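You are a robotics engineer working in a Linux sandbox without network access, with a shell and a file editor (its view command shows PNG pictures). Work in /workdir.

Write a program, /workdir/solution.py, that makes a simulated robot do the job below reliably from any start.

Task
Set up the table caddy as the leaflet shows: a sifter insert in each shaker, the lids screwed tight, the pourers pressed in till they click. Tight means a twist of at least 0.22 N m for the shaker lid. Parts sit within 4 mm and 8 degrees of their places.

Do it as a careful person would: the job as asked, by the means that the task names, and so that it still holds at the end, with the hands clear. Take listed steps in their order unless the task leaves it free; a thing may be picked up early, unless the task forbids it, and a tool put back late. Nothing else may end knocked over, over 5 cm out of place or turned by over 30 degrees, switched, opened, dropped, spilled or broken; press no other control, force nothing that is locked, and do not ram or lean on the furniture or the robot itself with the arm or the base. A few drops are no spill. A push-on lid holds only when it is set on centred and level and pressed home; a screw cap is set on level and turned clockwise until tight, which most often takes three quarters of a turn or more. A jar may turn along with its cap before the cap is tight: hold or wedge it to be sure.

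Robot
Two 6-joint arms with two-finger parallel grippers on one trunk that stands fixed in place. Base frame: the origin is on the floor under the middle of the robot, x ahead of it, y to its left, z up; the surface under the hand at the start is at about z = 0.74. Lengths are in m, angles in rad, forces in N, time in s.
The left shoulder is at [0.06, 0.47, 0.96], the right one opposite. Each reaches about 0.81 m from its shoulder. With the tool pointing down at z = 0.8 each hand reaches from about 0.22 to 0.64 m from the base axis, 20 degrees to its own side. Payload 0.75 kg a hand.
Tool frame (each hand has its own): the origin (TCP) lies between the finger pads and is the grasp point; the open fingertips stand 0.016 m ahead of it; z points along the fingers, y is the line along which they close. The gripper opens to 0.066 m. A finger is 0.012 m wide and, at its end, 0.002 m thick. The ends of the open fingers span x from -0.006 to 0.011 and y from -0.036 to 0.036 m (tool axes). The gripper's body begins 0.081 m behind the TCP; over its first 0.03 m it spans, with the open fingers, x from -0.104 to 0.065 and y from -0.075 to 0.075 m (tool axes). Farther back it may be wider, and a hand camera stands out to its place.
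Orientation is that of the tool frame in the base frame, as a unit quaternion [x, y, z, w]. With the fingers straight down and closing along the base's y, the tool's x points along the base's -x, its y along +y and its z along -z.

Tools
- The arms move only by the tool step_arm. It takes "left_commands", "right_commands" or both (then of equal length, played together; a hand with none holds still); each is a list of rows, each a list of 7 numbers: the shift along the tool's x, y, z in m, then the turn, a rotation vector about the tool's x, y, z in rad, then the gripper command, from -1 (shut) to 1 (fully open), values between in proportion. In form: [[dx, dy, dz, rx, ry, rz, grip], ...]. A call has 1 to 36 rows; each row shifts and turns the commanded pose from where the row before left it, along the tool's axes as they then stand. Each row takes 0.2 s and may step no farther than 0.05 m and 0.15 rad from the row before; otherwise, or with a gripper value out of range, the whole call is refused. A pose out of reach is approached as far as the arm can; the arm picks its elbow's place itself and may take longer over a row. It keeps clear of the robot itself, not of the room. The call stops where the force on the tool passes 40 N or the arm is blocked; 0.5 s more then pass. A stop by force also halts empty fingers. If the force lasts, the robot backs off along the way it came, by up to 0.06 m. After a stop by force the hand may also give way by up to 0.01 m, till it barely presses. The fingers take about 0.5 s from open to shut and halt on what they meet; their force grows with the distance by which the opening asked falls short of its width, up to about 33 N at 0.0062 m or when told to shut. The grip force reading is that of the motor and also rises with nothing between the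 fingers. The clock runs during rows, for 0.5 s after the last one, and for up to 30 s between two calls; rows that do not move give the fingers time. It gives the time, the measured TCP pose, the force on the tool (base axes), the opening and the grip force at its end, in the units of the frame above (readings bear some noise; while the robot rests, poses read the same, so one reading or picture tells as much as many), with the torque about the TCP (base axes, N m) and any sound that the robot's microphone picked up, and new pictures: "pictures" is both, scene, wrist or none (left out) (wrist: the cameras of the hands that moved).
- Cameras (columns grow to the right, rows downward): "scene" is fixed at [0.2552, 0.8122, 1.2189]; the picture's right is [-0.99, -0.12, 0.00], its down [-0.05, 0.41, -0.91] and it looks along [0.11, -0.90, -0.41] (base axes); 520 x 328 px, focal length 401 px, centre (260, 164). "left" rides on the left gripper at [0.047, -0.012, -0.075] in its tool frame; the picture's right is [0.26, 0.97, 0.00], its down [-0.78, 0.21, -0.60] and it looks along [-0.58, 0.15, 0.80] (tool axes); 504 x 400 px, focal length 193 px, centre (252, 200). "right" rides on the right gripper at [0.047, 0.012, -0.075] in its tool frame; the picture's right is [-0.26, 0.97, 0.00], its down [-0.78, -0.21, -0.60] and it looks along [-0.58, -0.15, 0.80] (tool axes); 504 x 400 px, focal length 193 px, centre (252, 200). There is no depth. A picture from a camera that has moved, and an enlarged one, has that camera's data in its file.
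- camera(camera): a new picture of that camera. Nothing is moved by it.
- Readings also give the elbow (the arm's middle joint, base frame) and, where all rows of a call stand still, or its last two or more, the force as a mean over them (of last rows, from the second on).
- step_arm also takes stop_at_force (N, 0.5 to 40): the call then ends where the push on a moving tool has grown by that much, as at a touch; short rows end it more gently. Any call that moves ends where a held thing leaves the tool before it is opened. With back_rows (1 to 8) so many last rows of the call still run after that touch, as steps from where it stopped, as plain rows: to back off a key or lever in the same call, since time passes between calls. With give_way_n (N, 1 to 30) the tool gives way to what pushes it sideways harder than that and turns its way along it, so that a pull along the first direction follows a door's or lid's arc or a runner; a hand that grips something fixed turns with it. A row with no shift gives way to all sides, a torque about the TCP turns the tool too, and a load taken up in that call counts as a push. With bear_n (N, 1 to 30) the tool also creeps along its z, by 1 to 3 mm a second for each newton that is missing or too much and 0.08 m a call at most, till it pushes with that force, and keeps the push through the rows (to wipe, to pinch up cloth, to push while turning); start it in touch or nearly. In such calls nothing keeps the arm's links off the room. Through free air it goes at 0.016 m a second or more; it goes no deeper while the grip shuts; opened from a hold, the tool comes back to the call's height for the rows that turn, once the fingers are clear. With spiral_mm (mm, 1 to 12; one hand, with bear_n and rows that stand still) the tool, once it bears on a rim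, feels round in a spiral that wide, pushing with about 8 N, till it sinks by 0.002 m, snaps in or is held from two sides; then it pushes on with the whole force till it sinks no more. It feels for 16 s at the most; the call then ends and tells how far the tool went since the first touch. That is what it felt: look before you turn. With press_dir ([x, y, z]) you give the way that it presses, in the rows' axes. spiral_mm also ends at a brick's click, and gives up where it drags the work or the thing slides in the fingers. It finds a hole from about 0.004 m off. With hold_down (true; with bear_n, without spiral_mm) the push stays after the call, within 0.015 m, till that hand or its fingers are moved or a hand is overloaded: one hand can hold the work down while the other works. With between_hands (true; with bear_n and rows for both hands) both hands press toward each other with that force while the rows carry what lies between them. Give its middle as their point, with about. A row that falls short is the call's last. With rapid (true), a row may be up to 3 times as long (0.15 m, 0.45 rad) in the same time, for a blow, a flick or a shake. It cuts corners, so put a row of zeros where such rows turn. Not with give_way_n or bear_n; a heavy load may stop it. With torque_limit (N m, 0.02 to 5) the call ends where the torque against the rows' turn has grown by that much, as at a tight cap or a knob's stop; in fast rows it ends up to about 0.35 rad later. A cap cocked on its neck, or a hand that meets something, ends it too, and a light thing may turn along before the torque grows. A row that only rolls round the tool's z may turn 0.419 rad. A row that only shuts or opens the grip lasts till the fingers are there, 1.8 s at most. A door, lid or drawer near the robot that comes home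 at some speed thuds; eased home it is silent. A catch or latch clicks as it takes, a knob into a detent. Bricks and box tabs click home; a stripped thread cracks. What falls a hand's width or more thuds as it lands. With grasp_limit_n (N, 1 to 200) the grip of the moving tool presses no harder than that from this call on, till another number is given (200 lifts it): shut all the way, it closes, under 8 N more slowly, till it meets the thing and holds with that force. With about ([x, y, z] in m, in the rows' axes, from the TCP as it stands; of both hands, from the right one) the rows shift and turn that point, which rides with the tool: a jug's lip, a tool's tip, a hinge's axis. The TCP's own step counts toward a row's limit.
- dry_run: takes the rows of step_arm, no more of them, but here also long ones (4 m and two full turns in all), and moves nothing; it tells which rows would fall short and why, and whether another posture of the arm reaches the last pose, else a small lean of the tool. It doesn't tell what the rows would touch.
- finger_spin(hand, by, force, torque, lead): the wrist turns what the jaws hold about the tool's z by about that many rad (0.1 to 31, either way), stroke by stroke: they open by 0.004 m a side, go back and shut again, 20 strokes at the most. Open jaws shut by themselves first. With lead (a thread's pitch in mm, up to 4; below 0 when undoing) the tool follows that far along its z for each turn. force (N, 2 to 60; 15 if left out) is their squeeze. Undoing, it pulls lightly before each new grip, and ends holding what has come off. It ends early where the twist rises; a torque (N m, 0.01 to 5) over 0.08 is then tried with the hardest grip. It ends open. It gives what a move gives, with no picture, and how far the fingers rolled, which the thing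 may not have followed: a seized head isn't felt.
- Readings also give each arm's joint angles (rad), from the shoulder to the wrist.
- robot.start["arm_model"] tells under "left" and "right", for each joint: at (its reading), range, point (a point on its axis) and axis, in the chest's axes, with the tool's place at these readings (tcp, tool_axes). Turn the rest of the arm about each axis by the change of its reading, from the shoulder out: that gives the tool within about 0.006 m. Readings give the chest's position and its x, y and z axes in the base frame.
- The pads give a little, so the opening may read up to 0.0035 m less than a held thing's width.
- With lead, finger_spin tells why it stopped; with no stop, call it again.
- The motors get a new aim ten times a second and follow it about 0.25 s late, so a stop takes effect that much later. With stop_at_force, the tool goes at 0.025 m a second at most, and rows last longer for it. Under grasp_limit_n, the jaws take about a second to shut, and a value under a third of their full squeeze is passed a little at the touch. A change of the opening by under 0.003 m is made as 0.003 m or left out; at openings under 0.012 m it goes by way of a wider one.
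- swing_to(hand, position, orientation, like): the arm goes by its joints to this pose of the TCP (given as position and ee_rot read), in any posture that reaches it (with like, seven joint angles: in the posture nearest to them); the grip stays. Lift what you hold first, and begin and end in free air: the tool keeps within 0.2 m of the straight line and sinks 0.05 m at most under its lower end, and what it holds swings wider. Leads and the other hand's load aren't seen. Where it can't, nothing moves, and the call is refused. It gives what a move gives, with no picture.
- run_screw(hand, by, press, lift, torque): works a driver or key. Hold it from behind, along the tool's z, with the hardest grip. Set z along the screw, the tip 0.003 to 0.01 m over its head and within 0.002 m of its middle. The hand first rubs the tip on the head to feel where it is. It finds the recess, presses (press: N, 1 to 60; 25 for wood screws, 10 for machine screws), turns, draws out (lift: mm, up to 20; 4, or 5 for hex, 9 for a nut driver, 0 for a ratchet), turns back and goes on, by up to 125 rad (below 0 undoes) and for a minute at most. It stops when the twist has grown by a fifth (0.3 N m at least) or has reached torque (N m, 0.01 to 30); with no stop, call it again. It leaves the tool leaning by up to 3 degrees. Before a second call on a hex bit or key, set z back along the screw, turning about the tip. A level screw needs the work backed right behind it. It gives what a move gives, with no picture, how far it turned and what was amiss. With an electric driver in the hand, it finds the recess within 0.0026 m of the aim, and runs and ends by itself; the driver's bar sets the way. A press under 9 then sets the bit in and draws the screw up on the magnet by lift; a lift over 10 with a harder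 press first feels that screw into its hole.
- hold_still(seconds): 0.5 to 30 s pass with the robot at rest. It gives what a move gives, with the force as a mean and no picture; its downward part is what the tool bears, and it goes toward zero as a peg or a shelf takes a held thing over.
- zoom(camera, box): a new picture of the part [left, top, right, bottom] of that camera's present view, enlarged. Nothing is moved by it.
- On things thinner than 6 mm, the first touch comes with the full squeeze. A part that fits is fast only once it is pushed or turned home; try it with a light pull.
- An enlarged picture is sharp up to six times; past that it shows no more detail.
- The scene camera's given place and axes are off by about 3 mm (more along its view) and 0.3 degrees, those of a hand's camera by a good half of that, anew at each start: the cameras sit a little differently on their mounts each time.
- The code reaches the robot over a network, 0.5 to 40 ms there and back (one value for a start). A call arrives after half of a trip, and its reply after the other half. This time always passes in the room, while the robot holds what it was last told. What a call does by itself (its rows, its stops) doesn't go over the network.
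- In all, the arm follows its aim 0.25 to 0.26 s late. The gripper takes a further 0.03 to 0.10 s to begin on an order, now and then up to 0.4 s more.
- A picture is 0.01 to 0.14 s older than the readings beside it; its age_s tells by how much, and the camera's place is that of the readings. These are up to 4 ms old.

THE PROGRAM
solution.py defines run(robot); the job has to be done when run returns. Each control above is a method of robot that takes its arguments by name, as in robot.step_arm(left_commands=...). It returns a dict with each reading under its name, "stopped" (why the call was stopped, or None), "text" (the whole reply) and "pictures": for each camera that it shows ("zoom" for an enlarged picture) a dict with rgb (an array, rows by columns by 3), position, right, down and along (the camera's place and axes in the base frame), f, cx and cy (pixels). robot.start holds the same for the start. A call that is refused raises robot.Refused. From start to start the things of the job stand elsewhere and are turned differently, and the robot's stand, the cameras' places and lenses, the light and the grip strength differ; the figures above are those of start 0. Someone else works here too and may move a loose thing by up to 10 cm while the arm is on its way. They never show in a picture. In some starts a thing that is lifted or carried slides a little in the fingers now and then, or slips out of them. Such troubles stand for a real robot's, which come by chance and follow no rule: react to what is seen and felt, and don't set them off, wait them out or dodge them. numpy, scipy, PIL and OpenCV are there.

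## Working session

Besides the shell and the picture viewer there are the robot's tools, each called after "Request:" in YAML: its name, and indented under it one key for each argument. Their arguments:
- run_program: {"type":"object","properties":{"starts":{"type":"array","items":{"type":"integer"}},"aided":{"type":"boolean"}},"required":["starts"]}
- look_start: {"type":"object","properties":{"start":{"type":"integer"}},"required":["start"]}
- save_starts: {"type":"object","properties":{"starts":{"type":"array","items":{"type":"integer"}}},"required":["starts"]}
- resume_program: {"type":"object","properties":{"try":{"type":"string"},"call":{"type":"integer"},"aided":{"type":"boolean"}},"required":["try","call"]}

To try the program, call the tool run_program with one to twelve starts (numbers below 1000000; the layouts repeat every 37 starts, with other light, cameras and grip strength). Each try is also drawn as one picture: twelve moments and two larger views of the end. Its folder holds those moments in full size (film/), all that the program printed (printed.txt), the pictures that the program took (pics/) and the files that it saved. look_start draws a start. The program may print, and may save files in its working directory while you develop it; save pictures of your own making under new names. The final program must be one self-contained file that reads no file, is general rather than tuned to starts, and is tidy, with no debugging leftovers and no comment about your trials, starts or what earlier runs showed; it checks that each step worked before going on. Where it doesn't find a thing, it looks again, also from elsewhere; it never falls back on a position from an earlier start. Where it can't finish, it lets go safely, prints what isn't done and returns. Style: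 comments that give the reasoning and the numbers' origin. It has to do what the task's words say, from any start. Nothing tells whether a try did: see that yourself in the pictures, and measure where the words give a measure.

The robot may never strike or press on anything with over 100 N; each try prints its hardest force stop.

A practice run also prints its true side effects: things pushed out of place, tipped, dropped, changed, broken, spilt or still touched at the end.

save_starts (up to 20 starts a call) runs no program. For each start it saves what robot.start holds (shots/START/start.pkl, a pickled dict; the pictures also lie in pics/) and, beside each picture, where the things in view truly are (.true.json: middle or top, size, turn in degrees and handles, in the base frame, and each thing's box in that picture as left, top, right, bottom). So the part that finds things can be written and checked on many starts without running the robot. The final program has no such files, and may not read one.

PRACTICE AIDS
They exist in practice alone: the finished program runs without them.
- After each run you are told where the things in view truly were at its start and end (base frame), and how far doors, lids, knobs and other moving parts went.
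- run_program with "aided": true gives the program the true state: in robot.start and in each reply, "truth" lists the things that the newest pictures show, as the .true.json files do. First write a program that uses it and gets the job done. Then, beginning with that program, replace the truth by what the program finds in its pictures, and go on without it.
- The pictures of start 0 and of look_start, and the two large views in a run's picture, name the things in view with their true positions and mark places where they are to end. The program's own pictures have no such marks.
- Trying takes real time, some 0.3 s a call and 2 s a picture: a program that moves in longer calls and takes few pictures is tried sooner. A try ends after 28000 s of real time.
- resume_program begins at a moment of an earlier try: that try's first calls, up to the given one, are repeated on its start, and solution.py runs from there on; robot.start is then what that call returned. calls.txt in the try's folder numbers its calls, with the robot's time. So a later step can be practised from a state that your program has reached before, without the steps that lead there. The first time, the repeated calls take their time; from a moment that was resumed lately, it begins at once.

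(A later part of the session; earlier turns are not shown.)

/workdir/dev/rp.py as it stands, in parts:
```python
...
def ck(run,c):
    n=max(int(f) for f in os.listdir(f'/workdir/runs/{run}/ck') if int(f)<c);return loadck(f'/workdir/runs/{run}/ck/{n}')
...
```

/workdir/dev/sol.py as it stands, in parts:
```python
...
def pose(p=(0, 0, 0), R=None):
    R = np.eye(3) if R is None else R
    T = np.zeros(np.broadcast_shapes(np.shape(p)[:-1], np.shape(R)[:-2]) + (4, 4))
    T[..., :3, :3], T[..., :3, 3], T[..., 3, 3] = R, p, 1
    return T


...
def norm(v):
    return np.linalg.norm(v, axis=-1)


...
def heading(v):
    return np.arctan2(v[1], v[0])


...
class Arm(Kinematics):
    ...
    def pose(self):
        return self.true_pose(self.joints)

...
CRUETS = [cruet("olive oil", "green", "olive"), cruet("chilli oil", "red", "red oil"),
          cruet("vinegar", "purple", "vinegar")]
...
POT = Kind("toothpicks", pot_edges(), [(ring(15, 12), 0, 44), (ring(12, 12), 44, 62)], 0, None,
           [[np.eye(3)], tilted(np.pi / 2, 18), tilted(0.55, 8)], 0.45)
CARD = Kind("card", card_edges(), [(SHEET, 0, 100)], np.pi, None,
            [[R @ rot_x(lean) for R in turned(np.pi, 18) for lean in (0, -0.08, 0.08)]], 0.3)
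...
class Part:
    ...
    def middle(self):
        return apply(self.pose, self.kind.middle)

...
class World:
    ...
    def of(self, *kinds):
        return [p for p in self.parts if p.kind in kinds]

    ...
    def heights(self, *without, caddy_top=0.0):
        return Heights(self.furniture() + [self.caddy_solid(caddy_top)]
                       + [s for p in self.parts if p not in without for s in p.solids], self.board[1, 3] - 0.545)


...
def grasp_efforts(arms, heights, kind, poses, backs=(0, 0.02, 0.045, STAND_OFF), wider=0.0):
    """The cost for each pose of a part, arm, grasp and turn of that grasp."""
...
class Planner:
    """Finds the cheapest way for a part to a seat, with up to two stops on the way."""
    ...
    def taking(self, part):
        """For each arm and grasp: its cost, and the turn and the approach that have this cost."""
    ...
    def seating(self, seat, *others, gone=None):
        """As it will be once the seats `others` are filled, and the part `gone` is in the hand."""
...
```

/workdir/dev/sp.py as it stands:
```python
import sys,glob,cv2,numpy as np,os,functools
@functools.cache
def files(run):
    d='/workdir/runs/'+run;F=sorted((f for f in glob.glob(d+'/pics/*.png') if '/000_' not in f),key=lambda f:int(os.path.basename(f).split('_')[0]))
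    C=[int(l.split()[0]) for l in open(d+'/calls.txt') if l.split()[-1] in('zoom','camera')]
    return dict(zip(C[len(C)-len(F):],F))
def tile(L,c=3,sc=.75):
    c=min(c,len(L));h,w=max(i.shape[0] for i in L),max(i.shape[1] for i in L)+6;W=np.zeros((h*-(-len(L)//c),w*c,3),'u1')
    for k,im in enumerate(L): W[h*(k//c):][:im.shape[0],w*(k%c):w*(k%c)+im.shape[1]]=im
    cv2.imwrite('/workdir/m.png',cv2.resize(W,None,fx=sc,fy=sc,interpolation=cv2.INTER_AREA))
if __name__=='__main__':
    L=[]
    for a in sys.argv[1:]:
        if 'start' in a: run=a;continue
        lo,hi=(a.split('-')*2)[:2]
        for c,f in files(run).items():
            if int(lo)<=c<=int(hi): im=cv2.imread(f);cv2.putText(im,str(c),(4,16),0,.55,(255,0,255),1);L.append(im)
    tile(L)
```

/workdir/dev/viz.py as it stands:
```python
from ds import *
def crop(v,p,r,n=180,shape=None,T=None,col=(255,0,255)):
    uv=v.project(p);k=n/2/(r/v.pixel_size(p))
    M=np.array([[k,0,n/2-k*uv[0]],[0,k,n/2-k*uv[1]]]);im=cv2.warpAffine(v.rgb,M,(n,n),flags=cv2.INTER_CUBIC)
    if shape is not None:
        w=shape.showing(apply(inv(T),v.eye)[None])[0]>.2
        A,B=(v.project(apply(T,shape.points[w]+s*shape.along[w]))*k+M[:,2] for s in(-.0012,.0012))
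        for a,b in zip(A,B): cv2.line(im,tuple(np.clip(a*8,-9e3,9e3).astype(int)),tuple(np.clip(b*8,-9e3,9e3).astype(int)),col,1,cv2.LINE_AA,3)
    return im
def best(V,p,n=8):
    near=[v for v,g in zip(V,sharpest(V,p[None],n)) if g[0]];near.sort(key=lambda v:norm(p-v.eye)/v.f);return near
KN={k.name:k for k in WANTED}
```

View /workdir/m.png

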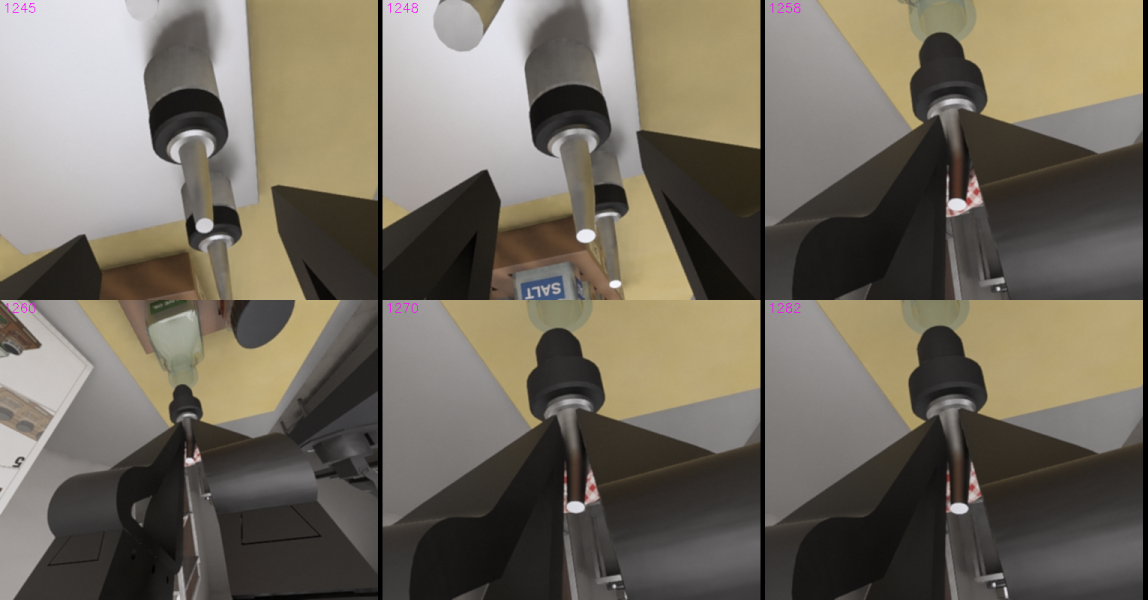

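```bash
cd /workdir && sed -n 85,152p src/62_hand.py; sed -n 44,100p src/61_watching.py; cat src/25_arm.py
```

```text
    **dict.fromkeys(SHAKERS, bottle_grasps(SHAKERS[0], [(0.044, 0), (0.032, 0.3), (0.016, 0.8), (0.009, 2.5)])),
    **dict.fromkeys(CRUETS, bottle_grasps(CRUETS[0], [(0.073, 0), (0.056, 0.2), (0.038, 0.4), (0.018, 1), (0.01, 2.5)])),
    INSERT: Grasps(INSERT, [(0.0105, 0.036, [0], 0)], 1.5),
    LID: Grasps(LID, [(0.012, 0.046, [0], 0)], 1.5),
    POT: Grasps(POT, [(0.035, 0.03, [0], 0), (0.018, 0.03, [0], 0.5), (0.04, 0.03, [0], 1)], 2.7),
    CARD: Grasps(CARD, [(0.075, 0.002, [0], 0), (0.088, 0.002, [0], 1)], 1.2),
    POURER: Grasps(POURER, [(0.024, 0.0242, np.arange(24) * np.pi / 12, 0)], 1.35),
}


def opening_for(width):
    return np.clip(width + 0.014, 0.026, FULL_GAP)


def grips(kind, width, gap):
    """Whether this gap is right for a grip. The pads give by 3.5 mm, a pourer's rubber by 9 mm more.
    A lying bottle may only roll square to the pads once it is lifted."""
    return (max(width - (0.012 if kind is POURER else 0.0045), NO_GAP) < gap
            < width + (0.01 if kind in BOTTLES else 0.003))


# What it costs to keep none, one, ... or all of the MARGINS.
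CRAMPED = np.array([np.inf, 4.0, 1.5, 0.5, 0.0])
# Within EASE of its range's end a joint costs more and more: a stretched arm is soft and
# inexact, and a straight wrist makes the two rolls whirl.
EASE, STRAIN = np.array([0.2, 0.15, 0.5, 0.6, 0.4, 0.35]), np.array([2, 2, 3, 2, 3, 3])


def strain(arm, poses):
    q = arm.inverse(poses) - arm.errors[:6]
    slack = np.nan_to_num(np.minimum(q - JOINT_LOW, JOINT_HIGH - q), nan=-1)
    return np.where((slack > 0).all(-1), np.clip(1 - slack / EASE, 0, 1) ** 2 @ STRAIN, np.inf)


def effort(arm, heights, poses, gap, backs=(0,)):
    """The cost of having the tool at each pose, and at these distances back from it. A hand that
    comes from the whole stand-off is there to lift or lower something."""
    cost = np.maximum(strain(arm, poses), strain(arm, backed(poses, backs[-1])))
    if backs[-1] == STAND_OFF:
        cost[np.isinf(strain(arm, pose(UP * LIFT) @ poses))] = np.inf
    kept = np.full(len(poses), len(MARGINS)) * np.isfinite(cost)
    for back in backs:
        k = np.flatnonzero(kept)
        kept[k] = np.minimum(kept[k], heights.room(backed(poses[k], back), hand_points(gap), 0.002))
    k = np.flatnonzero(kept)
    kept[k] = np.minimum(kept[k], heights.room(arm.links(arm.inverse(poses[k]))[0], FOREARM_BODY, 0.005))
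    return cost + CRAMPED[kept]


def grasp_efforts(arms, heights, kind, poses, backs=(0, 0.02, 0.045, STAND_OFF), wider=0.0):
    """The cost for each pose of a part, arm, grasp and turn of that grasp."""
    grasps = GRASPS[kind]
    cost = np.full((len(poses), len(arms)) + grasps.poses.shape[:2], np.inf, np.float32)
    for a, arm in enumerate(arms):
        for width in np.unique(grasps.width):
            g = np.flatnonzero(grasps.width == width)
            for k in range(0, len(poses), 16):
                tools = poses[k:k + 16, None, None] @ grasps.poses[g]
                some = np.full(tools.shape[:3], np.inf)
                down = tools[..., 2, 2] < 0.1
                some[down] = effort(arm, heights, tools[down], opening_for(width + wider), backs)
                cost[k:k + 16, a, g] = some
    return cost


def cheapest(cost):
    """Of each grasp's turns: the least cost, and which turn has it."""
    return cost.min(-1), cost.argmin(-1)
def locate_held(arm, view):
    """The pads fix a part across the fingers, but it may slide and pivot between them. That is rare,
    and edges behind it can mislead, so the farther it would have gone, the better it has to match.
    Returns the match and the tool's pose in the part's frame."""
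    kind, T = arm.load.kind, inv(arm.hold)
    shape = HELD.get(kind, kind.shape)
    if kind is POURER:  # its rubber gives
        shape = shape.squeezed(T[1, :3], min(arm.gap / arm.width, 0.97))
    pads = pose(UP * PAD, rot_y(np.arctan2(T[0, 2], T[2, 2])))  # with z along the part
    view, T = view.copy(), inv(pads) @ T
    view.T = inv(arm.pose @ pads) @ view.T
    # A bottle is heavy enough to swing far, and may spin if held by its round neck.
    pivot, spin = (0.9, np.pi / 4 * (arm.width < 0.04)) if kind in BOTTLES else (0.15, 0)
    twists = grid(span(0.01, 0.002), [0], np.arange(-10, 7) * 0.002, [0], span(pivot, 0.05), span(spin, 0.16))
    if kind is CARD:  # seen edge-on, a millimetre across it would pass for a centimetre along it
        twists = np.zeros((1, 6))
    moves = pose(twists[:, :3], rot_y(twists[:, 4]) @ rot_z(twists[:, 5]))
    unusual = np.log1p(norm(twists / [0.0025, 1, 0.0025, 1, 0.05, 0.08]) ** 2)
    good, seen = evidence([(shape, T, view)], moves, 0.002)
    match = good / (np.maximum(seen, seen[unusual.argmin()]) + 0.02)  # showing less is no merit
    usual = match[unusual < 1.4].max()
    plain = match > (max(0.52, 1.6 * usual) if kind in BOTTLES else max(0.45, 2 * usual))
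    k = np.where(plain | (unusual < 2.5), match - 0.05 * unusual, -1).argmax()
    slid = unusual[k] > 1.4
    T = moves[k] @ T if slid else T
    T = fit_edges([(shape, T, view)], np.zeros(3),
                  [0.0015, 0.001, 0.0015, 0.012, 0.04 if slid else 0.015, 0.05 if kind is POURER or spin * slid else 0.012]) @ T
    return agreement([(shape, T, view)], np.eye(4)[None], 0.002)[0], inv(pads @ T)


def locate_caddy(world, views, middle):
    """The caddy with all that sits in it. Returns the match and its pose as these views have it;
    its height and tilt take up what error the arm still has in this posture."""
    members = [(CADDY, world.caddy, without_nearer(v, world.parts)) for v in views]
    members += [(p.shape, p.pose, without_nearer(v, world.parts, p.middle)) for v in views for p in world.parts if p.done]
    match, move = locate(members, middle, [0.005, 0.005, 0, 0, 0, 0.05], [0.004, 0.004, 0.0012, 0.006, 0.006, 0.03])
    return match, move @ world.caddy


def find_caddy(world, views, middle):
    """For a caddy that may have slid by 0.1 m and turned. Returns the match and its pose.
    A shift by one pocket looks much alike, so the best few places are compared with its parts in it."""
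    last = world.caddy
    tries = grid(span(0.11, 0.005), span(0.11, 0.005), span(0.4, 0.05))
    poses = pose(last[:3, 3] + tries * [1, 1, 0], rot_z(tries[:, 2] + heading(last[:, 0])))
    scores, found = CADDY.match(views, poses, 0.005), []
    for _ in range(3):
        k = scores.argmax()
        model = copy.copy(world)
        model.parts = [copy.copy(p) for p in world.parts]
        model.move_caddy(poses[k])
        found.append(locate_caddy(model, views, middle))
        scores[norm(tries - tries[k]) < 0.06] = 0
    return max(found, key=lambda f: f[0])


def seating_error(world, part, views):
# ---------------------------------------------------------------- moving an arm
FULL_GAP, NO_GAP = 0.066, 0.0004  # shut on the card, the gap reads 0.001
STIFFNESS = np.array([120, 280, 250, 45, 110, 20.0])  # N m per rad, from pressing on the table


def usual_lead(q, way):
    """How far a soft joint rests short of its aim: from gravity, and from friction in the way that
    it last moved. Both grow with the links' lever arms (rad, found by stepping each joint to and fro)."""
    fore = np.sin(q[1] + q[2])
    hand = fore * np.cos(q[4]) + np.cos(q[1] + q[2]) * np.sin(q[4]) * np.cos(q[3])
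    elbow = fore + hand / 2
    shoulder = np.sin(q[1] + DOG_LEG) + elbow
    return (way * [0.002, 0.0087 * shoulder, 0.0083, 0.0033, 0.0043, 0.0016]
            - [0, 0.004 + 0.0087 * shoulder, 0.0073 * elbow, 0, 0.005 * hand, 0])


class Stopped(Exception):
    """A move ended early: it met something, or the held thing left the fingers."""


class Arm(Kinematics):
    """Moves one arm to true poses. It keeps track of the commanded pose, `aim`."""

    def __init__(self, robot, name):
        super().__init__(name, robot.start)
        self.robot = robot
        self.reply = robot.start
        self.aim = self.read_pose(self.reply)
        self.target = self.joints  # where the joints are meant to be
        self.way = np.zeros(6, int)  # the way that each joint last moved
        self.learnt = np.zeros((3, 6))  # for each way, what this arm needs beyond the usual lead
        self.opening = FULL_GAP
        self.engaged = False  # whether the fingers, or their load, are down among things
        self.clicks = 0
        self.taken_at = None  # the tool's pose at its last grasp
        self.load, self.hold, self.width = None, None, 0.0  # the held part, the tool in its frame, its width

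    @property
    def joints(self):
        return self.inverse(self.read_pose(self.reply))

    @property
    def pose(self):
        return self.true_pose(self.joints)

    @property
    def gap(self):
        return self.reply[self.name + "_finger_gap"]

    @property
    def goal(self):
        """Where the tool is meant to be."""
        return self.true_pose(self.target)

    @property
    def lead(self):
        """The joints' aim less their target."""
        return usual_lead(self.target, self.way) + self.learnt[self.way, range(6)]

    @property
    def load_pose(self):
        return self.pose @ inv(self.hold)

    def true_pose(self, q):
        return self.forward(q + self.offsets(q))

    def joints_for(self, T):
        q = self.inverse(T)
        if not np.isfinite(q).all():
            raise Stopped("out of reach")
        return q - self.offsets(q - self.errors[:6])

    def rows_to(self, T):
        """Rows from the aim to T, split to keep within 0.05 m and 0.15 rad each."""
        start, twist = self.aim, between(self.aim, T)
        count = int(max(norm(twist[:3]) / 0.049, norm(twist[3:]) / 0.149)) + 1
        rows = []
        for k in range(1, count + 1):
            goal = nudged(start, twist * k / count)
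            step = inv(self.aim) @ goal
            rows.append([*step[:3, 3].tolist(), *rotvec(step[:3, :3]).tolist(),
                         2 * float(self.opening) / FULL_GAP - 1])
            self.aim = goal
        return rows

    def send(self, rows, **options):
        for k in range(0, len(rows), 36):
            try:
                self.reply = self.robot.step_arm(**{self.name + "_commands": rows[k:k + 36]},
                                                 pictures="none", **options)
                why = self.reply["stopped"] or ("out of reach" in self.reply["text"] and "out of reach")
                self.clicks += "snap" in str(self.reply.get("heard"))
            except self.robot.Refused as refusal:
                why = str(refusal)
            if why:
                self.take_over()
                raise Stopped(why)

    def take_over(self):
        """After a stop or one of the robot's own skills, it goes on from where the tool is."""
        self.target = self.joints
        self.aim = self.forward(self.target + self.lead)

    def follow(self, path, **options):
        """Goes through these joint places, leading each joint by its friction."""
        rows = []
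        for q in path:
            self.way = np.where(abs(q - self.target) > 0.0007, np.sign(q - self.target), self.way).astype(int)
            self.target = q
            rows += self.rows_to(self.forward(q + self.lead))
        self.send(rows, **options)

    def line_path(self, start, T, step):
        twist = between(start, T)
        count = int(max(norm(twist[:3]) / step, norm(twist[3:]) / min(0.13, 8 * step))) + 1
        return [self.joints_for(nudged(start, twist * k / count)) for k in range(1, count + 1)]

    def line(self, *poses, step=0.03, **options):
        """Straight lines through these true poses, `step` m in each 0.2 s."""
        path = []
        for start, T in zip((self.goal,) + poses, poses):
            path += self.line_path(start, T, step)
        self.follow(path, **options)

    def trim(self):
        """After a move in free air: what each joint still misses goes into its lead."""
        if norm(self.goal[:3, 3] - self.pose[:3, 3]) > 0.008:  # more than friction explains
            note("ADRIFT", between(self.goal, self.pose) * DEG, (self.target - self.joints) * 1e3)  #D
            return self.fix_aim()
        miss = np.clip(self.target - self.joints, -0.008, 0.008)
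        self.learnt += 0.15 * miss
        self.learnt[self.way, range(6)] += 0.3 * miss
        self.learnt = self.learnt.clip(-0.012, 0.012)

    def press(self, T, force):
        """Aims past a pose by as much as the joints give under a downward force, so that the
        tool pushes straight and does not drift sideways."""
        q = self.target = self.joints_for(T)
        sink = (self.forward(q)[2, 3] - self.forward(q + 1e-4 * np.eye(6))[:, 2, 3]) / 1e-4
        self.send(self.rows_to(self.forward(q + self.lead + sink * force / STIFFNESS)))

    def twist(self, poses, torque):
        """Turns through these poses, one in each 0.2 s. Returns whether this torque ended it."""
        try:
            self.follow([self.joints_for(T) for T in poses], torque_limit=torque)
        except Stopped as why:
            if "torque" not in str(why):
                raise
            return True
        return False

    def grip(self, opening):
        self.opening = float(np.clip(opening, 0, FULL_GAP))
        self.send(self.rows_to(self.aim))

    def fix_aim(self):
        """Rows count on from the robot's own aim, which a stop or a row that falls short shifts unseen.
        Its joint move, here to where the tool should already be, makes that aim known again."""
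        self.way = 0 * self.way
        aim = self.forward(self.target + self.lead)
        try:
            self.reply = self.robot.swing_to(hand=self.name, position=aim[:3, 3].tolist(),
                                             orientation=Rotation.from_matrix(aim[:3, :3]).as_quat().tolist(),
                                             like=list(self.reply[self.name + "_joint angles"]))
        except self.robot.Refused:
            return
        self.aim = aim

    def travel(self, T, speed=1.0):
        """Along a straight line in joint space; at full speed the tool makes 0.2 m a second."""
        start, goal = self.target, self.joints_for(T)
        probe = self.forward(np.linspace(start, goal, 9))
        twists = np.array([between(a, b) for a, b in zip(probe, probe[1:])])
        count = int(8 * max(norm(twists[:, :3]).max() / 0.04, norm(twists[:, 3:]).max() / 0.135) / speed) + 1
        self.follow(np.linspace(start, goal, count + 1)[1:])

    def rest(self):
        """Lets the arm come to rest, since a picture is up to 0.14 s older than its readings."""
        self.reply = self.robot.hold_still(seconds=0.5)

    def look(self, box=None):
        """A picture of this hand's camera, or of a box in it (as shares of its size), enlarged."""
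        if box is None:
            return View(self.robot.camera(camera=self.name)["pictures"][self.name], self, self.reply)
        box = np.round(np.tile(self.frame, 2) * box).astype(int).tolist()
        return View(self.robot.zoom(camera=self.name, box=box)["pictures"]["zoom"], self, self.reply)

    def look_at(self, point, radius):
        """A picture enlarged to a ball round a point."""
        x, y, z = apply(inv(self.pose @ self.mount @ self.remount()), point)
        z = max(z, 0.02)
        half = np.clip(self.focal * radius * norm([x, y, z]) / z ** 2 / self.frame[1], 1 / 12, 1 / 2)
        middle = np.clip(self.focal * np.array([x, y]) / z / self.frame + 0.5, half, 1 - half)
        return self.look(np.r_[middle - half, middle + half])
```

```bash
cd /workdir && awk '$1>=1195 && $1<=1406' runs/055_start197/log.txt | grep -v " way " | cut -c1-200 | head -40; grep -E "found|faint" runs/055_start197/log.txt | head; sed -n 1,180p src/64_planning.py
```

```text
1196 1532 TIGHT 12.9 2
1198 1533 caddy 0.5828 [-1.0 0.1 0.1 -0.0 -0.5 -0.2]
1200 1534 SEATED lid salt 0.795 [0.7 0.7 -0.4 1.1 0.5 -0.0]
1200 1534 ck cpu 36
1200 1534 ck cpu 36
1405 1699 found 20 []
1405 1699 ck cpu 37
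1405 1699 ck cpu 37
1405 1699 LEG card right 3.241 0.002 0.075 0.6 [0.557 -0.350 0.808] card [0.589 -0.059 0.762]
196 131 found 20 []
566 609 faint insert 1.641 [0.470 0.200 0.760]
1405 1699 found 20 []
# ---------------------------------------------------------------- planning
REGRASP = 3.0  # the cost of setting a part down on its way, to take it again
# How the open hand may come to a part: how far out of square, how much wider than usual, and the cost.
# Only a lying bottle is taken out of square, by two sides; it rolls as the pads close.
APPROACHES = np.array([(0, 0, 0), (0, -0.007, 3), (0.35, 0.01, 2), (-0.35, 0.01, 2)])
LID_OPENING = 0.056  # the lid is 0.046 wide


def free_spots(heights, radius, count):
    """Places on the board with nothing within a radius: roomy ones, and spread all over it."""
    clear = (abs(heights.plain - BOARD_Z) < 0.001).reshape(MAP_SHAPE)
    room = cv2.distanceTransform(clear.astype(np.uint8), cv2.DIST_L2, 5) * MAP_STEP
    places = level(MAP_CORNER + (np.argwhere(room > radius) + 0.5) * MAP_STEP, BOARD_Z)
    room, apart, spots = room[room > radius], np.full(len(places), 0.1), []
    while len(spots) < count and apart.max(initial=0) > 0.03:
        spots.append(places[(apart * np.minimum(room, 0.07) * (apart > 0.03)).argmax()])
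        apart = np.minimum(apart, norm(places - spots[-1]))
    return np.array(spots).reshape(-1, 3)


def put_downs(world, heights, kind, stance=None):
    """Poses in which a part can wait, upright unless a stance is given. Small parts can also wait on
    the caddy, which often takes up all the room that both hands reach."""
    pockets = [world.caddy @ pose([*PLACES[k.name][:2], -POCKET_DEPTH]) for k in CRUETS if world.is_free(k.name)]
    upright, more = stance is None, []
    if kind is CARD and upright:  # from corner to corner of a pocket, leaning on its rim
        poses = [T @ pose(R=R @ rot_z(np.pi / 4) @ rot_x(0.19)) for T in pockets for R in turned(2 * np.pi, 4)]
        return np.reshape(poses, (-1, 4, 4))
    if kind is POT and upright:
        more = pockets
    if kind in (LID, INSERT) and upright:  # where the walls between the pockets meet the back wall
        more = [world.caddy @ pose([x, 0.06, 0]) for x in (-0.07, 0, 0.07)]
    stance = turned(kind.period, 1 + 3 * (kind in BOTTLES) + 5 * (kind is POURER)) if upright else stance
    spots = free_spots(heights, norm(kind.hull[:, :2]).max() + 0.005, 40 if len(stance) == 1 else 20)
    poses = np.vstack([resting(kind, R, spots) for R in stance])
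    poses = poses[[past_edge(world.board, BOARD_SIZE, apply(T, kind.hull)).max() < -0.006 for T in poses]]
    more = np.reshape(more, (-1, 4, 4))
    return np.vstack([poses[heights.room(poses, kind.body, -0.002) > 1],
                      more[heights.room(more, kind.body, -POCKET_DEPTH - 0.002) > 1]])


def shunned(tools, failed):
    """The cost of coming with the hand turned much as it was when something went wrong."""
    return sum(3 * np.exp(-norm(tools[..., :3, :3] - T[:3, :3]).sum(-1)) for T in failed)


class Leg:
    """One carry: this arm takes the part by a grasp and brings it to a seat, or to a pose on the board."""

    def __init__(self, cost, part, arm, hold, approach, width, goal, seat):
        self.cost, self.part, self.arm, self.hold, self.width = cost, part, arm, hold, width
        self.goal, self.seat = goal, seat
        self.taking = pose(R=rot_z(approach[0])) @ hold  # the tool in the part's frame before the pads square it
        self.opening = opening_for(width + approach[1])


class Planner:
    """Finds the cheapest way for a part to a seat, with up to two stops on the way."""

    def __init__(self, world, arms):
        self.world, self.arms, self.known = world, arms, {}

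    def remember(self, key, compute):
            self.known[key] = compute()

    def taking(self, part):
        """For each arm and grasp: its cost, and the turn and the approach that have this cost."""
        def compute():
            heights, grasps = self.world.heights(part, *(part.seat.under if part.seat else [])), GRASPS[part.kind]
            cost = []
            for roll, wider, extra in APPROACHES[:4 if part.kind in BOTTLES and abs(part.pose[2, 2]) < 0.6 else 2]:
                T = part.pose @ pose(R=rot_z(roll))
                some, tools = grasp_efforts(self.arms, heights, part.kind, T[None], wider=wider)[0], T @ grasps.poses
                some[:, (grasps.width != 0.045) & (roll != 0)] = np.inf
                lever = norm((backed(tools, -PAD)[..., :3, 3] - apply(T, 0.85 * part.kind.middle))[..., :2])
                extra += 8 * (lever > 0.036)  # a bottle that lies would pivot about its neck
                cost.append(some + extra + shunned(tools, part.failed))
            cost = np.array(cost)
            return cost.min((0, 3)) + grasps.cost, cost.min(0).argmin(-1), APPROACHES[cost.min(3).argmin(0)]
        return self.remember(part, compute)

    def seat_efforts(self, seat, heights, turn=np.eye(4)):
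        """The hand needs room at the seat, and also while the part is tipped on its way in."""
        cost = grasp_efforts(self.arms, heights, seat.kind, (seat.pose @ turn)[None])[0]
        for a, arm in enumerate(self.arms):
            T = tipped(seat, arm, rise=-EASING[seat.kind][3]) @ turn
            cost[a] = np.maximum(cost[a], grasp_efforts([arm], heights, seat.kind, T[None], backs=(0,))[0, 0])
        grasps = GRASPS[seat.kind]
        return cost + grasps.seat_cost[:, None] + shunned(seat.pose @ turn @ grasps.poses, seat.failed)

    def seating(self, seat, *others, gone=None):
        """As it will be once the seats `others` are filled, and the part `gone` is in the hand."""
        def compute():
            extra = [Part(s.kind, s.pose) for s in others]
            self.world.parts += extra
            heights = self.world.heights(gone, *seat.under)
            del self.world.parts[len(self.world.parts) - len(extra):]
            return cheapest(self.seat_efforts(seat, heights))
        return self.remember((seat, others, gone), compute)

    def least(self, seat, *others):
        return (self.seating(seat, *others)[0] + GRASPS[seat.kind].cost).min()

    def stops(self, part, seats):
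        """Poses to set a part down at, the seat of each if any, and their grasps' costs and turns."""
        kind, lying = part.kind, bool(abs(part.pose[2, 2]) < 0.6)
        leaning = bool(kind in (LID, INSERT) and part.pose[2, 2] < 0.8)
        rolled = bool(lying and kind.period == np.pi / 2 and abs(part.pose[2, :2]).min() > 0.4)

        def compute():
            heights, poses = self.world.heights(), []
            # A lying part may first have to be turned round, to be taken from its top end.
            # A flat one that leans far may be let go tilted, to rock back onto its foot.
            for stance in ([None] + lying * [[R @ rot_z(np.pi / 4 * rolled) for R in tilted(np.pi / 2, 12)]]
                           + leaning * [tilted(0.6, 6)]):
                poses += list(put_downs(self.world, heights, kind, stance))
            stops, cost = [(T, None) for T in poses], grasp_efforts(self.arms, heights, kind, np.reshape(poses, (-1, 4, 4)))
            for seat in seats if kind is POURER else []:  # it can wait loosely in any cruet, turned any way
                heights, turns = self.world.heights(*seat.under), [pose(R=R) for R in turned(2 * np.pi, 12)]
                stops += [(seat.pose @ turn, seat) for turn in turns]
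                cost = np.vstack([cost, [self.seat_efforts(seat, heights, turn) for turn in turns]])
            return stops, *cheapest(cost)
        return self.remember((id(GRASPS[kind]), lying, rolled, leaning), compute)

    def first_leg(self, part, seat, seats):
        """The first carry of the best way, with the whole way's cost; None if there is none."""
        grasps = GRASPS[part.kind]
        take, take_turn, approach = self.taking(part)
        put, put_turn = self.seating(seat, gone=part if norm(part.middle - seat.mouth[:3, 3]) < 0.2 else None)

        def leg(costs, turns, goal, to):
            a, g = np.unravel_index(costs.argmin(), costs.shape)
            hold = grasps.poses[g, take_turn[a, g]]
            # The part's frame is turned by one of its equal turns, so that the hold stays the same.
            return Leg(costs[a, g], part, self.arms[a], hold, approach[a, g], grasps.width[g],
                       goal @ grasps.poses[g, turns[a, g]] @ inv(hold), to)

        best = leg(take + put, put_turn, seat.pose, seat)
        if best.cost > REGRASP + 0.3 and np.isfinite(take.min() + put.min()):
            stops, cost, turn = self.stops(part, seats)
            if stops:
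                onward = (cost + grasps.cost + put).min((1, 2)) + REGRASP
                if ((take + cost).min((1, 2)) + onward).min() > 4 * REGRASP:
                    onward = np.minimum(onward, (cost + grasps.cost + (cost + onward[:, None, None]).min(0)).min((1, 2)) + REGRASP)
                total = take + cost + onward[:, None, None]
                k = total.min((1, 2)).argmin()
                best = min(best, leg(total[k], turn[k], *stops[k]), key=lambda leg: leg.cost)
        return best if np.isfinite(best.cost) else None

    def next_leg(self, pairs):
        """Of these (part, seat) pairs, the one to go on with: a cheap one, and before all one whose
        seat would be hard to get at once the others are filled. The pourers begin far from the tray,
        so that one can be handed over in a nearer cruet."""
        seats = list(dict.fromkeys(seat for _, seat in pairs))
        empty = [s for s in seats if s.occupant is None]
        legs = []
        for part, seat in pairs:
            leg = self.first_leg(part, seat, empty) if seat.occupant in (None, part) else None
            if leg:
                now, last = self.least(seat), self.least(seat, *(s for s in empty if s is not seat))
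                far = norm((seat.mouth - self.world.tray)[:2, 3]) * (seat.kind is POURER)
                legs.append((min(leg.cost, 8) - 2 * min(last - now, 8) - 100 * far - 50 * bool(part.seat), leg))
        return min(legs, key=lambda pair: pair[0], default=(0, None))[1]


# How a part is eased in: it is tipped, its lowest point dips into the mouth, slides to the
# mouth's wall, which centres it, and then it is set upright. The numbers are the distance of
# that point from the axis, the angle, how far inside the wall it dips, how deep, how far it is
# pushed past the wall, and how deep it is set upright. A lid goes over its neck, so its lowest
# point starts outside. A shaker rocks in its pocket, so its neck gives way to an insert by up
# to 7 mm. A pourer's plug tapers, so it goes straight in.
EASING = {**dict.fromkeys(SHAKERS, (0.030, 0.15, 0.003, 0.003, 0.0012, 0.006)),
          **dict.fromkeys(CRUETS, (0.030, 0.12, 0.003, 0.003, 0.0012, 0.006)),
          POT: (0.015, 0.2, 0.003, 0.003, 0.0012, 0.006), INSERT: (0.015, 0.27, 0.0035, 0.0035, 0.005, 0.004),
          LID: (0.020, 0.2, -0.002, 0.006, 0.0009, 0.009), CARD: (0.028, 0.25, 0.006, 0.008, 0.0012, 0.008),
          POURER: (0.008, 0, -0.0007, 0.003, 0, 0.005)}
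```

```bash
cd /workdir && sed -n 181,275p src/64_planning.py; cat src/58_world.py; ls runs/055_start197/ck | tr '\n' ' '; cat dev/rp.py | head -40
```

```text
def low_side(seat, arm):
    """A part is tipped towards the shoulder, since a soft arm that presses down drifts the other
    way; a bottle over its nearest corner, the card over its nearer end."""
    mouth = seat.mouth
    turn = heading(arm.shoulder - mouth[:3, 3]) - heading(mouth[:, 0])
    if seat.kind.period == np.pi / 2:
        turn -= wrap(turn - np.pi / 4, np.pi / 2)
    elif seat.kind is CARD:
        turn -= wrap(turn, np.pi)
    return compass(heading(mouth[:, 0]) + turn)


def tipped(seat, arm, share=1.0, slide=0.0, rise=0.0, mouth=None):
    """The part's pose over its seat, tipped by a share of its angle, then slid and raised."""
    reach, angle = EASING[seat.kind][:2]
    mouth, side = seat.mouth if mouth is None else mouth, low_side(seat, arm)
    low = mouth[:3, 3] + side * reach
    return pose(low + side * slide + UP * rise, rot(np.cross(UP, side) * angle * share)) @ pose(-low) @ mouth


def twist_plan(world, arms, lid):
    """The arm and the run of tool poses, clockwise from above, for the strokes that turn a lid.
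    A long run needs few strokes, and an upright hand turns by its wrist alone."""
    heights, best = world.heights(lid, *lid.seat.under), (np.inf, None, None)
    for arm, holds in itertools.product(arms, GRASPS[LID].poses[:, ::-1]):
        tools = lid.pose @ holds
        cost = effort(arm, heights, tools, LID_OPENING)
        cost[~(norm(arm.inverse(tools) - arm.inverse(np.roll(tools, 1, 0))) < 1)] = np.inf  # the wrist's range ends there
        entry = effort(arm, heights, tools, LID_OPENING, (0.02, 0.045, STAND_OFF))
        for first, count in itertools.product(range(len(tools)), range(3, 11)):
            run = (first + np.arange(count)) % len(tools)
            total = cost[run].max() + entry[run].max() / 2 + 16 / (count - 1) + 2 * (1 + tools[0, 2, 2]) + holds[0, 2, 0] / 2
            if total < best[0]:
                best = total, arm, holds[run]
    return best[1:]


def spout_plan(world, arms, pourer, angle):
    """The arm, and the run of tool poses, for turning a pourer where it sits."""
    grasps, poses = GRASPS[POURER], pourer.pose @ pose(R=rot_z(np.linspace(0, angle, 3)))
    cost = grasp_efforts(arms, world.heights(pourer, *pourer.seat.under), POURER, poses).max(0)[..., 0]
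    cost += grasps.cost + grasps.seat_cost
    a, g = np.unravel_index(cost.argmin(), cost.shape)
    return arms[a] if np.isfinite(cost[a, g]) else None, poses @ grasps.poses[g, 0]


def seats_cost(world, arms, caddy):
    """What the empty seats will cost, each in its turn, with the caddy at this pose."""
    model, costs = World(world.board, caddy), []
    model.leaflet = world.leaflet
    for seats, real_seats in zip(model.steps, world.steps):
        costs += [Planner(model, arms).least(seat) for seat, real in zip(seats, real_seats) if not real.filled]
        for seat in seats:
            model.parts.append(Part(seat.kind, seat.pose))
            model.parts[-1].seat = seat
    return np.minimum(costs, 30)


def wall_grasp(world, arms, shift):
    """The cost, arm, tool pose and width for sliding the caddy by a wall between two empty pockets.
    The pull should pass near its middle, or it turns."""
    heights, best = world.heights(caddy_top=-POCKET_DEPTH), (np.inf, None, None, 0)
    for one, other in itertools.combinations([k.name for k in BOTTLES if world.is_free(k.name)], 2):
        a, b = (apply(world.caddy, [*PLACES[name][:2], -0.009]) for name in (one, other))
        if norm(b - a) < 0.075:
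            tools = np.array([pose((a + b) / 2) @ grasp(0, heading(b - a) + side * np.pi / 2, lean)
                              for side in (1, -1) for lean in span(0.6, 0.15)])
            lever = abs(np.cross((a + b) / 2 - world.caddy[:3, 3], unit(shift))[2])
            for arm in arms:
                cost = 60 * lever + 3 * (1 + tools[:, 2, 2]) + np.maximum(
                    *(effort(arm, heights, pose(by) @ tools, 0.04, (0, 0.03, STAND_OFF)) for by in (0 * shift, shift)))
                best = min(best, (cost.min(), arm, tools[cost.argmin()], norm(b - a) - PLACES[one][2]), key=lambda g: g[0])
    return best


def slide_plan(world, arms):
    """At the board's far edge some seats are out of easy reach. Returns the shift that helps most,
    and the grasp for it; or None. The caddy stays within 0.038 m of where it stood."""
    now = seats_cost(world, arms, world.caddy)
    if now.max(initial=0) < 6:
        return None
    heights, best, plan = world.heights(caddy_top=BOARD_Z - CADDY_Z), now.sum() - 4, None
    foot = level(rectangle(0, 0, *CADDY_SIZE, 0.008)[0][:, :2], BOARD_Z - CADDY_Z + 0.003)
    for far, way in grid([0.025, 0.038], np.pi + span(1.2, 0.4)):
        shift = (world.first_caddy - world.caddy)[:3, 3] + far * compass(way)
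        path = pose(np.outer(np.linspace(0.2, 1, 9), shift)) @ world.caddy
        if norm(shift) > 0.012 and heights.room(path, foot).min() > 0:
            cost, *hold = wall_grasp(world, arms, shift)
            if np.isfinite(cost):
                cost = cost / 2 + seats_cost(world, arms, path[-1]).sum()
                if cost < best:
                    best, plan = cost, (shift, *hold)
    return plan
# ---------------------------------------------------------------- what stands where
TRAY_Z, TRAY_SIZE = 0.758, np.array([0.13, 0.195])
POCKET_DEPTH = 0.020
HOLDERS = {CARD: grid([-0.04, 0.04], [-0.011, 0.011], [0.012]), POURER: level(ring(0.012, 8), 0.018)}  # on the tray
MAP_CORNER, MAP_STEP, MAP_SHAPE = np.array([0.0, -0.9]), 0.003, (360, 600)
MARGINS = (0.002, 0.005, 0.010, 0.020)  # room kept to the side, from the least to the wanted


def past_edge(T, size, points):
    """How far points lie outside a level oblong; below zero within it."""
    return (abs(apply(inv(T), points)[..., :2]) - size / 2).max(-1)


class Part:
    """A part of the job. `seat` is the place that it sits in; it is `done` once it stays there."""

    def __init__(self, kind, T):
        self.kind, self.pose, self.seat, self.done = kind, T, None, False
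        # A lid is then turned till it is tight, and a pourer till it points the right way.
        self.turned, self.strokes, self.finished = 0.0, 0, False
        self.failed = []  # tool poses at which taking it has gone wrong
        self.trusted = False  # whether a search has shown it where a close look did not

    @property
    def middle(self):
        return apply(self.pose, self.kind.middle)

    @property
    def shape(self):
        return self.kind.seated if self.seat else self.kind.shapes(self.pose)[0]

    @property
    def solids(self):
        return [apply(self.pose, s) for s in self.kind.solids]


class Seat:
    """A place that takes a part: a pocket of the caddy, or the top of what sits in the seat `below`."""

    def __init__(self, world, kind, below=None):
        self.world, self.kind, self.below = world, kind, below
        self.failed = []  # tool poses at which a part did not go in
        # How far the part's foot goes down past the mouth. A lid comes onto the insert's flange.
        self.depth = {INSERT: 0.0074, LID: 0.0106, POURER: 0.0178}.get(kind, POCKET_DEPTH)
        if below is None:
            self.name, self.local = kind.name, pose([*PLACES[kind.name][:2], 0])
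        else:
            self.name, self.local = below.name, shifted(below.local, UP * (below.kind.height - below.depth))

    @property
    def mouth(self):
        """The part's pose as its foot is about to go in."""
        return self.world.caddy @ self.local

    @property
    def pose(self):
        return shifted(self.mouth, -UP * self.depth)

    @property
    def occupant(self):
        return next((p for p in self.world.parts if p.seat is self), None)

    @property
    def under(self):
        return [] if self.below is None else [self.below.occupant] + self.below.under

    @property
    def filled(self):
        return self.occupant is not None and self.occupant.done

    @property
    def finished(self):
        return self.filled and (self.kind not in (LID, POURER) or self.occupant.finished)


class Heights:
    """How high the things reach over each spot of the table, widened by each of the MARGINS."""

    def __init__(self, solids, sill):
        self.sill = sill
        heights = np.zeros(MAP_SHAPE, np.float32)
        for corners in sorted(solids, key=lambda s: s[:, 2].max()):
            cells = np.round(((corners[:, :2] - MAP_CORNER) / MAP_STEP - 0.5) * 16).astype(np.int32)
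            cv2.fillConvexPoly(heights, cv2.convexHull(cells[:, ::-1].copy()), float(corners[:, 2].max()), shift=4)
        self.plain = heights.ravel()
        self.wide = []
        for margin in MARGINS:  # filling has already added half a cell
            n = int(margin / MAP_STEP)
            disc = norm(grid(span(n, 1), span(n, 1))) <= n + 0.3
            self.wide.append(cv2.dilate(heights, disc.reshape(2 * n + 1, -1).astype(np.uint8)).ravel())

    @staticmethod
    def cells(x, y):
        i = np.clip((x - MAP_CORNER[0]) / MAP_STEP, 0, MAP_SHAPE[0] - 1).astype(np.int32)
        j = np.clip((y - MAP_CORNER[1]) / MAP_STEP, 0, MAP_SHAPE[1] - 1).astype(np.int32)
        return i * MAP_SHAPE[1] + j

    def room(self, poses, points, spare=0.0):
        """How many of the MARGINS a body keeps at each pose; `spare` is its room beneath."""
        points = np.float32(np.c_[points, np.ones(len(points))].T)
        kept = np.zeros(len(poses), int)
        for k in range(0, len(poses), 1000):
            x, y, z = (np.float32(poses[k:k + 1000, axis]) @ points for axis in range(3))
            z[(y < self.sill) & (abs(z - 1.017) < 0.035)] = 0  # the window's sill juts out of the wall
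            cells, z = self.cells(x, y), z - np.float32(spare)
            kept[k:k + 1000] = sum((wide.take(cells) < z).all(1) for wide in self.wide)
        return kept


class World:
    """Poses of the board's top, the caddy, the tray and the leaflet; and the parts."""

    def __init__(self, board, caddy):
        self.board, self.caddy = board, caddy
        self.tray = self.leaflet = None
        self.first_caddy = caddy
        self.holders, self.parts = [], []  # holders: (kind, the pose of a part that stands in it)
        self.doubts = []  # blocks in which a lost part may stand
        shakers, cruets = ([Seat(self, kind) for kind in kinds] for kinds in (SHAKERS, CRUETS))
        inserts = [Seat(self, INSERT, seat) for seat in shakers]
        # The leaflet's steps, in its order.
        self.steps = [shakers, inserts, [Seat(self, LID, seat) for seat in inserts], [Seat(self, POT)],
                      [Seat(self, CARD)], cruets, [Seat(self, POURER, seat) for seat in cruets]]

    def move_caddy(self, T):
        """It stays level on the board, and takes its parts along."""
        T = flat_pose(*T[:2, 3], heading(T[:, 0]), CADDY_Z)
        for part in self.parts:
            if self.on_caddy(part.pose):
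                part.pose = T @ inv(self.caddy) @ part.pose
        self.caddy = T

    def on_caddy(self, T):
        return past_edge(self.caddy, CADDY_SIZE, T[:3, 3]) < -0.003

    def of(self, *kinds):
        return [p for p in self.parts if p.kind in kinds]

    @property
    def lacking(self):
        return [kind for kind, count in WANTED.items() if len(self.of(kind)) < count]

    def is_free(self, name):
        return not any(p.seat and p.seat.name == name for p in self.parts)

    def caddy_solid(self, top=0.0):
        return apply(self.caddy, grid([-0.145, 0.145], [-0.08, 0.08], [BOARD_Z - CADDY_Z, top]))

    def pockets(self):
        """Which cells of a map of heights lie in the caddy's pockets."""
        return Heights([apply(self.caddy, level(rectangle(*place, 0.005)[0][:, :2], 0)) for place in PLACES.values()], 0).plain > 0

    def furniture(self):
        """The room's measures are counted from the board's middle, as pictures of it give them."""
        solids = [apply(self.board, s) for s in (
            grid([-0.21, 1], [-1, 1], [TABLE_Z - BOARD_Z]),
            grid([-0.16, 0.16], [-0.44, 0.44], [0]),
            grid([-1, 1], [-1, -0.6], [2]),  # the wall
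            grid([0.05, 0.35], [0.54, 0.85], [0.06]))]  # the towel
        solids.append(grid([0, 0.13], [-0.3, 0.3], [2]))  # the robot's own trunk
        if self.tray is not None:
            solids.append(apply(self.tray, grid(*np.outer(TRAY_SIZE / 2, [-1, 1]), [0])))
        if self.leaflet is not None:  # as steps, and as a block over its stand
            solids += [apply(self.leaflet, grid([x - 0.005, 0.22], [-0.212, 0.212], [1.73 * x + 0.003]))
                       for x in np.arange(1, 31) / 200]
        return solids + [apply(T, HOLDERS[kind]) for kind, T in self.holders] + self.doubts

    def heights(self, *without, caddy_top=0.0):
        return Heights(self.furniture() + [self.caddy_solid(caddy_top)]
                       + [s for p in self.parts if p not in without for s in p.solids], self.board[1, 3] - 0.545)
0 1016 1051 1090 1119 1153 1200 1405 1451 1500 1534 1581 1615 1640 1652 1685 1714 1730 1755 1789 1819 1835 196 261 288 337 364 413 440 475 525 579 605 655 684 718 746 780 814 871 899 933 988 from viz import *
import sol,os,re
from sp import files,tile
def ck(run,c):
    n=max(int(f) for f in os.listdir(f'/workdir/runs/{run}/ck') if int(f)<c);return loadck(f'/workdir/runs/{run}/ck/{n}')
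def vw(run,c,arm,gap):
    f=files(run)[c];p=json.load(open(f[:-3]+'json'));p['rgb']=np.array(Image.open(f).convert('RGB'))
    v=View(p);v.kin=arm;v.joints=arm.inverse(v.given@inv(arm.mount));v.T=v.true_pose();v.mask_fingers(gap);v.tool=arm.true_pose(v.joints);return v
def legs(run):
    out=[]
    for l in open(f'/workdir/runs/{run}/log.txt'):
        w=l.split()
        if len(w)>2 and w[2]=='LEG':
            m=re.match(r'(\d+) \S+ LEG (.*) (left|right) (\S+) (\S+) (\S+) (\S+) \[(.*?)\] (.*) \[(.*)\]',l);g=m.groups()
            out.append(dict(c=int(g[0]),kind=KN[g[1]],arm=g[2],w=float(g[4]),z=float(g[5]),lean=float(g[6]),p=np.array(g[7].split(),float),seat=g[8],ev=[]))
        elif out and len(w)>2 and w[0].isdigit(): out[-1]['ev'].append((int(w[0]),w[2],l))
    return out
def over(v,shape,T,col=(255,0,255)):
    im=v.rgb.copy();w=shape.showing(apply(inv(T),v.eye)[None])[0]>.2
    A,B=(v.project(apply(T,shape.points[w]+s*shape.along[w])) for s in(-.001,.001))
    for a,b in zip(A,B): cv2.line(im,tuple(np.clip(a*8,-9e3,9e3).astype(int)),tuple(np.clip(b*8,-9e3,9e3).astype(int)),col,1,cv2.LINE_AA,3)
    return im[...,::-1].copy()
```

```bash
cd /workdir && export OMP_NUM_THREADS=1 OPENBLAS_NUM_THREADS=1 && cat > dev/t101.py <<'E'
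from rp import *
job=ck('055_start197',1201)
w=job.world;arms=job.arms
pot=w.of(POT)[0];seat=w.steps[3][0]
print(pot.middle,pot.pose[2,2])
for p in w.parts:
    if norm((p.middle-pot.middle)[:2])<.15: print(p.kind.name,p.middle.round(3),p.pose[2,2].round(2))
print('leaflet',w.leaflet[:3,3],heading(w.leaflet[:,0]))
P=Planner(w,arms)
t=P.taking(pot)[0];print('take',t.min(1));print('put',P.seating(seat)[0].min(1))
for name,wo in (('none',[]),('card',w.of(CARD)),('cruets',w.of(*CRUETS)),('each0',w.of(CRUETS[0])),('each1',w.of(CRUETS[1])),('all',w.parts)):
    c=grasp_efforts(arms,w.heights(pot,*wo),POT,pot.pose[None])[0]
    print(name,c.min((1,2)))
lf=w.leaflet;w.leaflet=None
print('no leaflet',grasp_efforts(arms,w.heights(pot),POT,pot.pose[None])[0].min((1,2)))
E
cd dev && python3 t101.py; cd ..; python3 - <<'E'
import glob
print(sorted(glob.glob('/workdir/runs/055_start197/pics/*'))[:3])
E
```

```text
[ 0.672 -0.378  0.785] 0.9999999999846418
olive oil [ 0.581 -0.45   0.815] 1.0
chilli oil [ 0.651 -0.458  0.816] 1.0
card [ 0.557 -0.35   0.808] 1.0
toothpicks [ 0.672 -0.378  0.785] 1.0
leaflet [ 0.747 -0.085  0.741] -0.040432819665650745
take [ inf 0.78]
put [inf inf]
none [  inf 0.125]
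card [inf  0.]
cruets [inf  0.]
each0 [  inf 0.125]
each1 [inf  0.]
all [inf  0.]
no leaflet [  inf 0.125]
['/workdir/runs/055_start197/pics/000_left.json', '/workdir/runs/055_start197/pics/000_left.png', '/workdir/runs/055_start197/pics/000_right.json']
```

```bash
cd /workdir && sed -n 1,84p src/62_hand.py
```

```text
# ---------------------------------------------------------------- the hand and its grasps
PAD = 0.012  # the pads grip best this far ahead of the TCP
STAND_OFF = 0.075  # the hand looks at a part from this far back along its fingers
LIFT = 0.028  # holders and pockets are 0.02 m deep at most


def wire_box(x, y, z, step=0.016):
    """Points along the edges of a box."""
    axes = [np.linspace(a, b, int((b - a) / step) + 2) for a, b in (x, y, z)]
    points = grid(*axes)
    return points[sum(np.isin(points[:, k], axes[k][[0, -1]]) for k in range(3)) > 1]


# Rail, camera, the housing opposite and the wrist, in tool axes, from pictures of the gripper.
HAND_BODY = np.vstack([wire_box((-0.024, 0.024), (-0.076, 0.076), (-0.09, -0.056)),
                       wire_box((0.035, 0.068), (-0.026, 0.026), (-0.10, -0.064)),
                       wire_box((-0.108, -0.03), (-0.028, 0.028), (-0.146, -0.086), 0.025),
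                       wire_box((-0.033, 0.033), (-0.033, 0.033), (-0.23, -0.11), 0.04)])
FOREARM_BODY = np.array([(x, y, z) for x in np.arange(-0.27, 0, 0.03) for y in (-0.04, 0, 0.04) for z in (-0.07, 0.04)])


def hand_points(gap):
    """The hand as points. A finger widens and thickens from its tip to its root."""
    z = np.array([0.016, 0.010, 0.003, -0.005, -0.014, -0.024, -0.036, -0.05])
    half, thick = 0.0068 + 0.19 * (0.016 - z), 0.0025 + 0.53 * (0.016 - z)
    return np.vstack([np.c_[half * a, side * (gap / 2 + thick * b), z] for side in (1, -1)
                      for a, b in ((-1, 0), (1, 0), (-0.85, 1), (0, 1), (0.85, 1))] + [HAND_BODY])


def backed(T, by):
    """Tool poses drawn back along the fingers."""
    return T @ pose(-UP * by)


def grasp(z, yaw, lean):
    """The tool in a part's frame: its pads level with each other at height z, its fingers leaning."""
    return backed(pose(UP * z, tool_axes(yaw, lean, yaw)), PAD)


def pierces(kind, points):
    """Whether any of each set of points (..., n, 3), in the part's frame, lies within the part."""
    hit = False
    for solid in kind.solids:
        outline = solid[:len(solid) // 2]
        normals = np.cross(unit(np.roll(outline, -1, 0) - outline), UP)
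        inside = (points @ normals.T - (outline * normals).sum(1)).max(-1) < 0.001
        hit = hit | (inside & (points[..., 2] > solid[0, 2] - 0.003) & (points[..., 2] < solid[-1, 2] + 0.003)).any(-1)
    return hit


class Grasps:
    """The ways to hold one kind of part. `poses` has a row for each, with all its equal turns.

    bands: (height of the pads, width there, headings, cost)."""

    def __init__(self, kind, bands, most_lean):
        turns = [pose(R=R) for R in (turned(2 * np.pi, round(2 * np.pi / kind.period)) if kind.period else turned(2 * np.pi, 24))]
        poses, self.width, self.cost = [], [], []
        for z, width, yaws, cost in bands:
            for yaw, lean in itertools.product(yaws, span(most_lean, 0.15)):
                # The insert's flange is only just thicker than the fingertips' corners reach down.
                G = grasp(z + (0.006 * abs(np.sin(lean)) if kind is INSERT else 0), yaw, lean)
                if not pierces(kind, np.array([apply(backed(G, b), hand_points(width + 0.004)) for b in (0, 0.02)])).any():
                    poses.append(turns @ G)
                    self.width.append(width)
                    # A slight lean with the camera beneath gives the best view.
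                    self.cost.append(cost + 0.8 * abs(lean - 0.25) + 0.3 * (lean < 0))
        self.poses, self.width, self.cost = np.array(poses), np.array(self.width), np.array(self.cost)
        # At a seat, a hand that leans far sees little, and its camera comes close to the neighbours.
        self.seat_cost = 10 * np.maximum(np.arccos(-self.poses[:, 0, 2, 2].clip(-1, 1)) - 0.6, 0)


NECKS = {**dict.fromkeys(SHAKERS, (0.071, 0.038)), **dict.fromkeys(CRUETS, (0.113, 0.0244))}  # height and width


def bottle_grasps(kind, heights):
    """By two sides, by two cut corners, or by the neck. Low grips are only for moving it about."""
    neck_z, neck = NECKS[kind]
    return Grasps(kind, [(z, 0.045, [0], cost) for z, cost in heights]
                  + [(z, 0.0566, [np.pi / 4], cost + 1.5) for z, cost in heights]
                  + [(neck_z, neck, np.arange(4) * np.pi / 8, 1.5)], 2.7)


GRASPS = {
```

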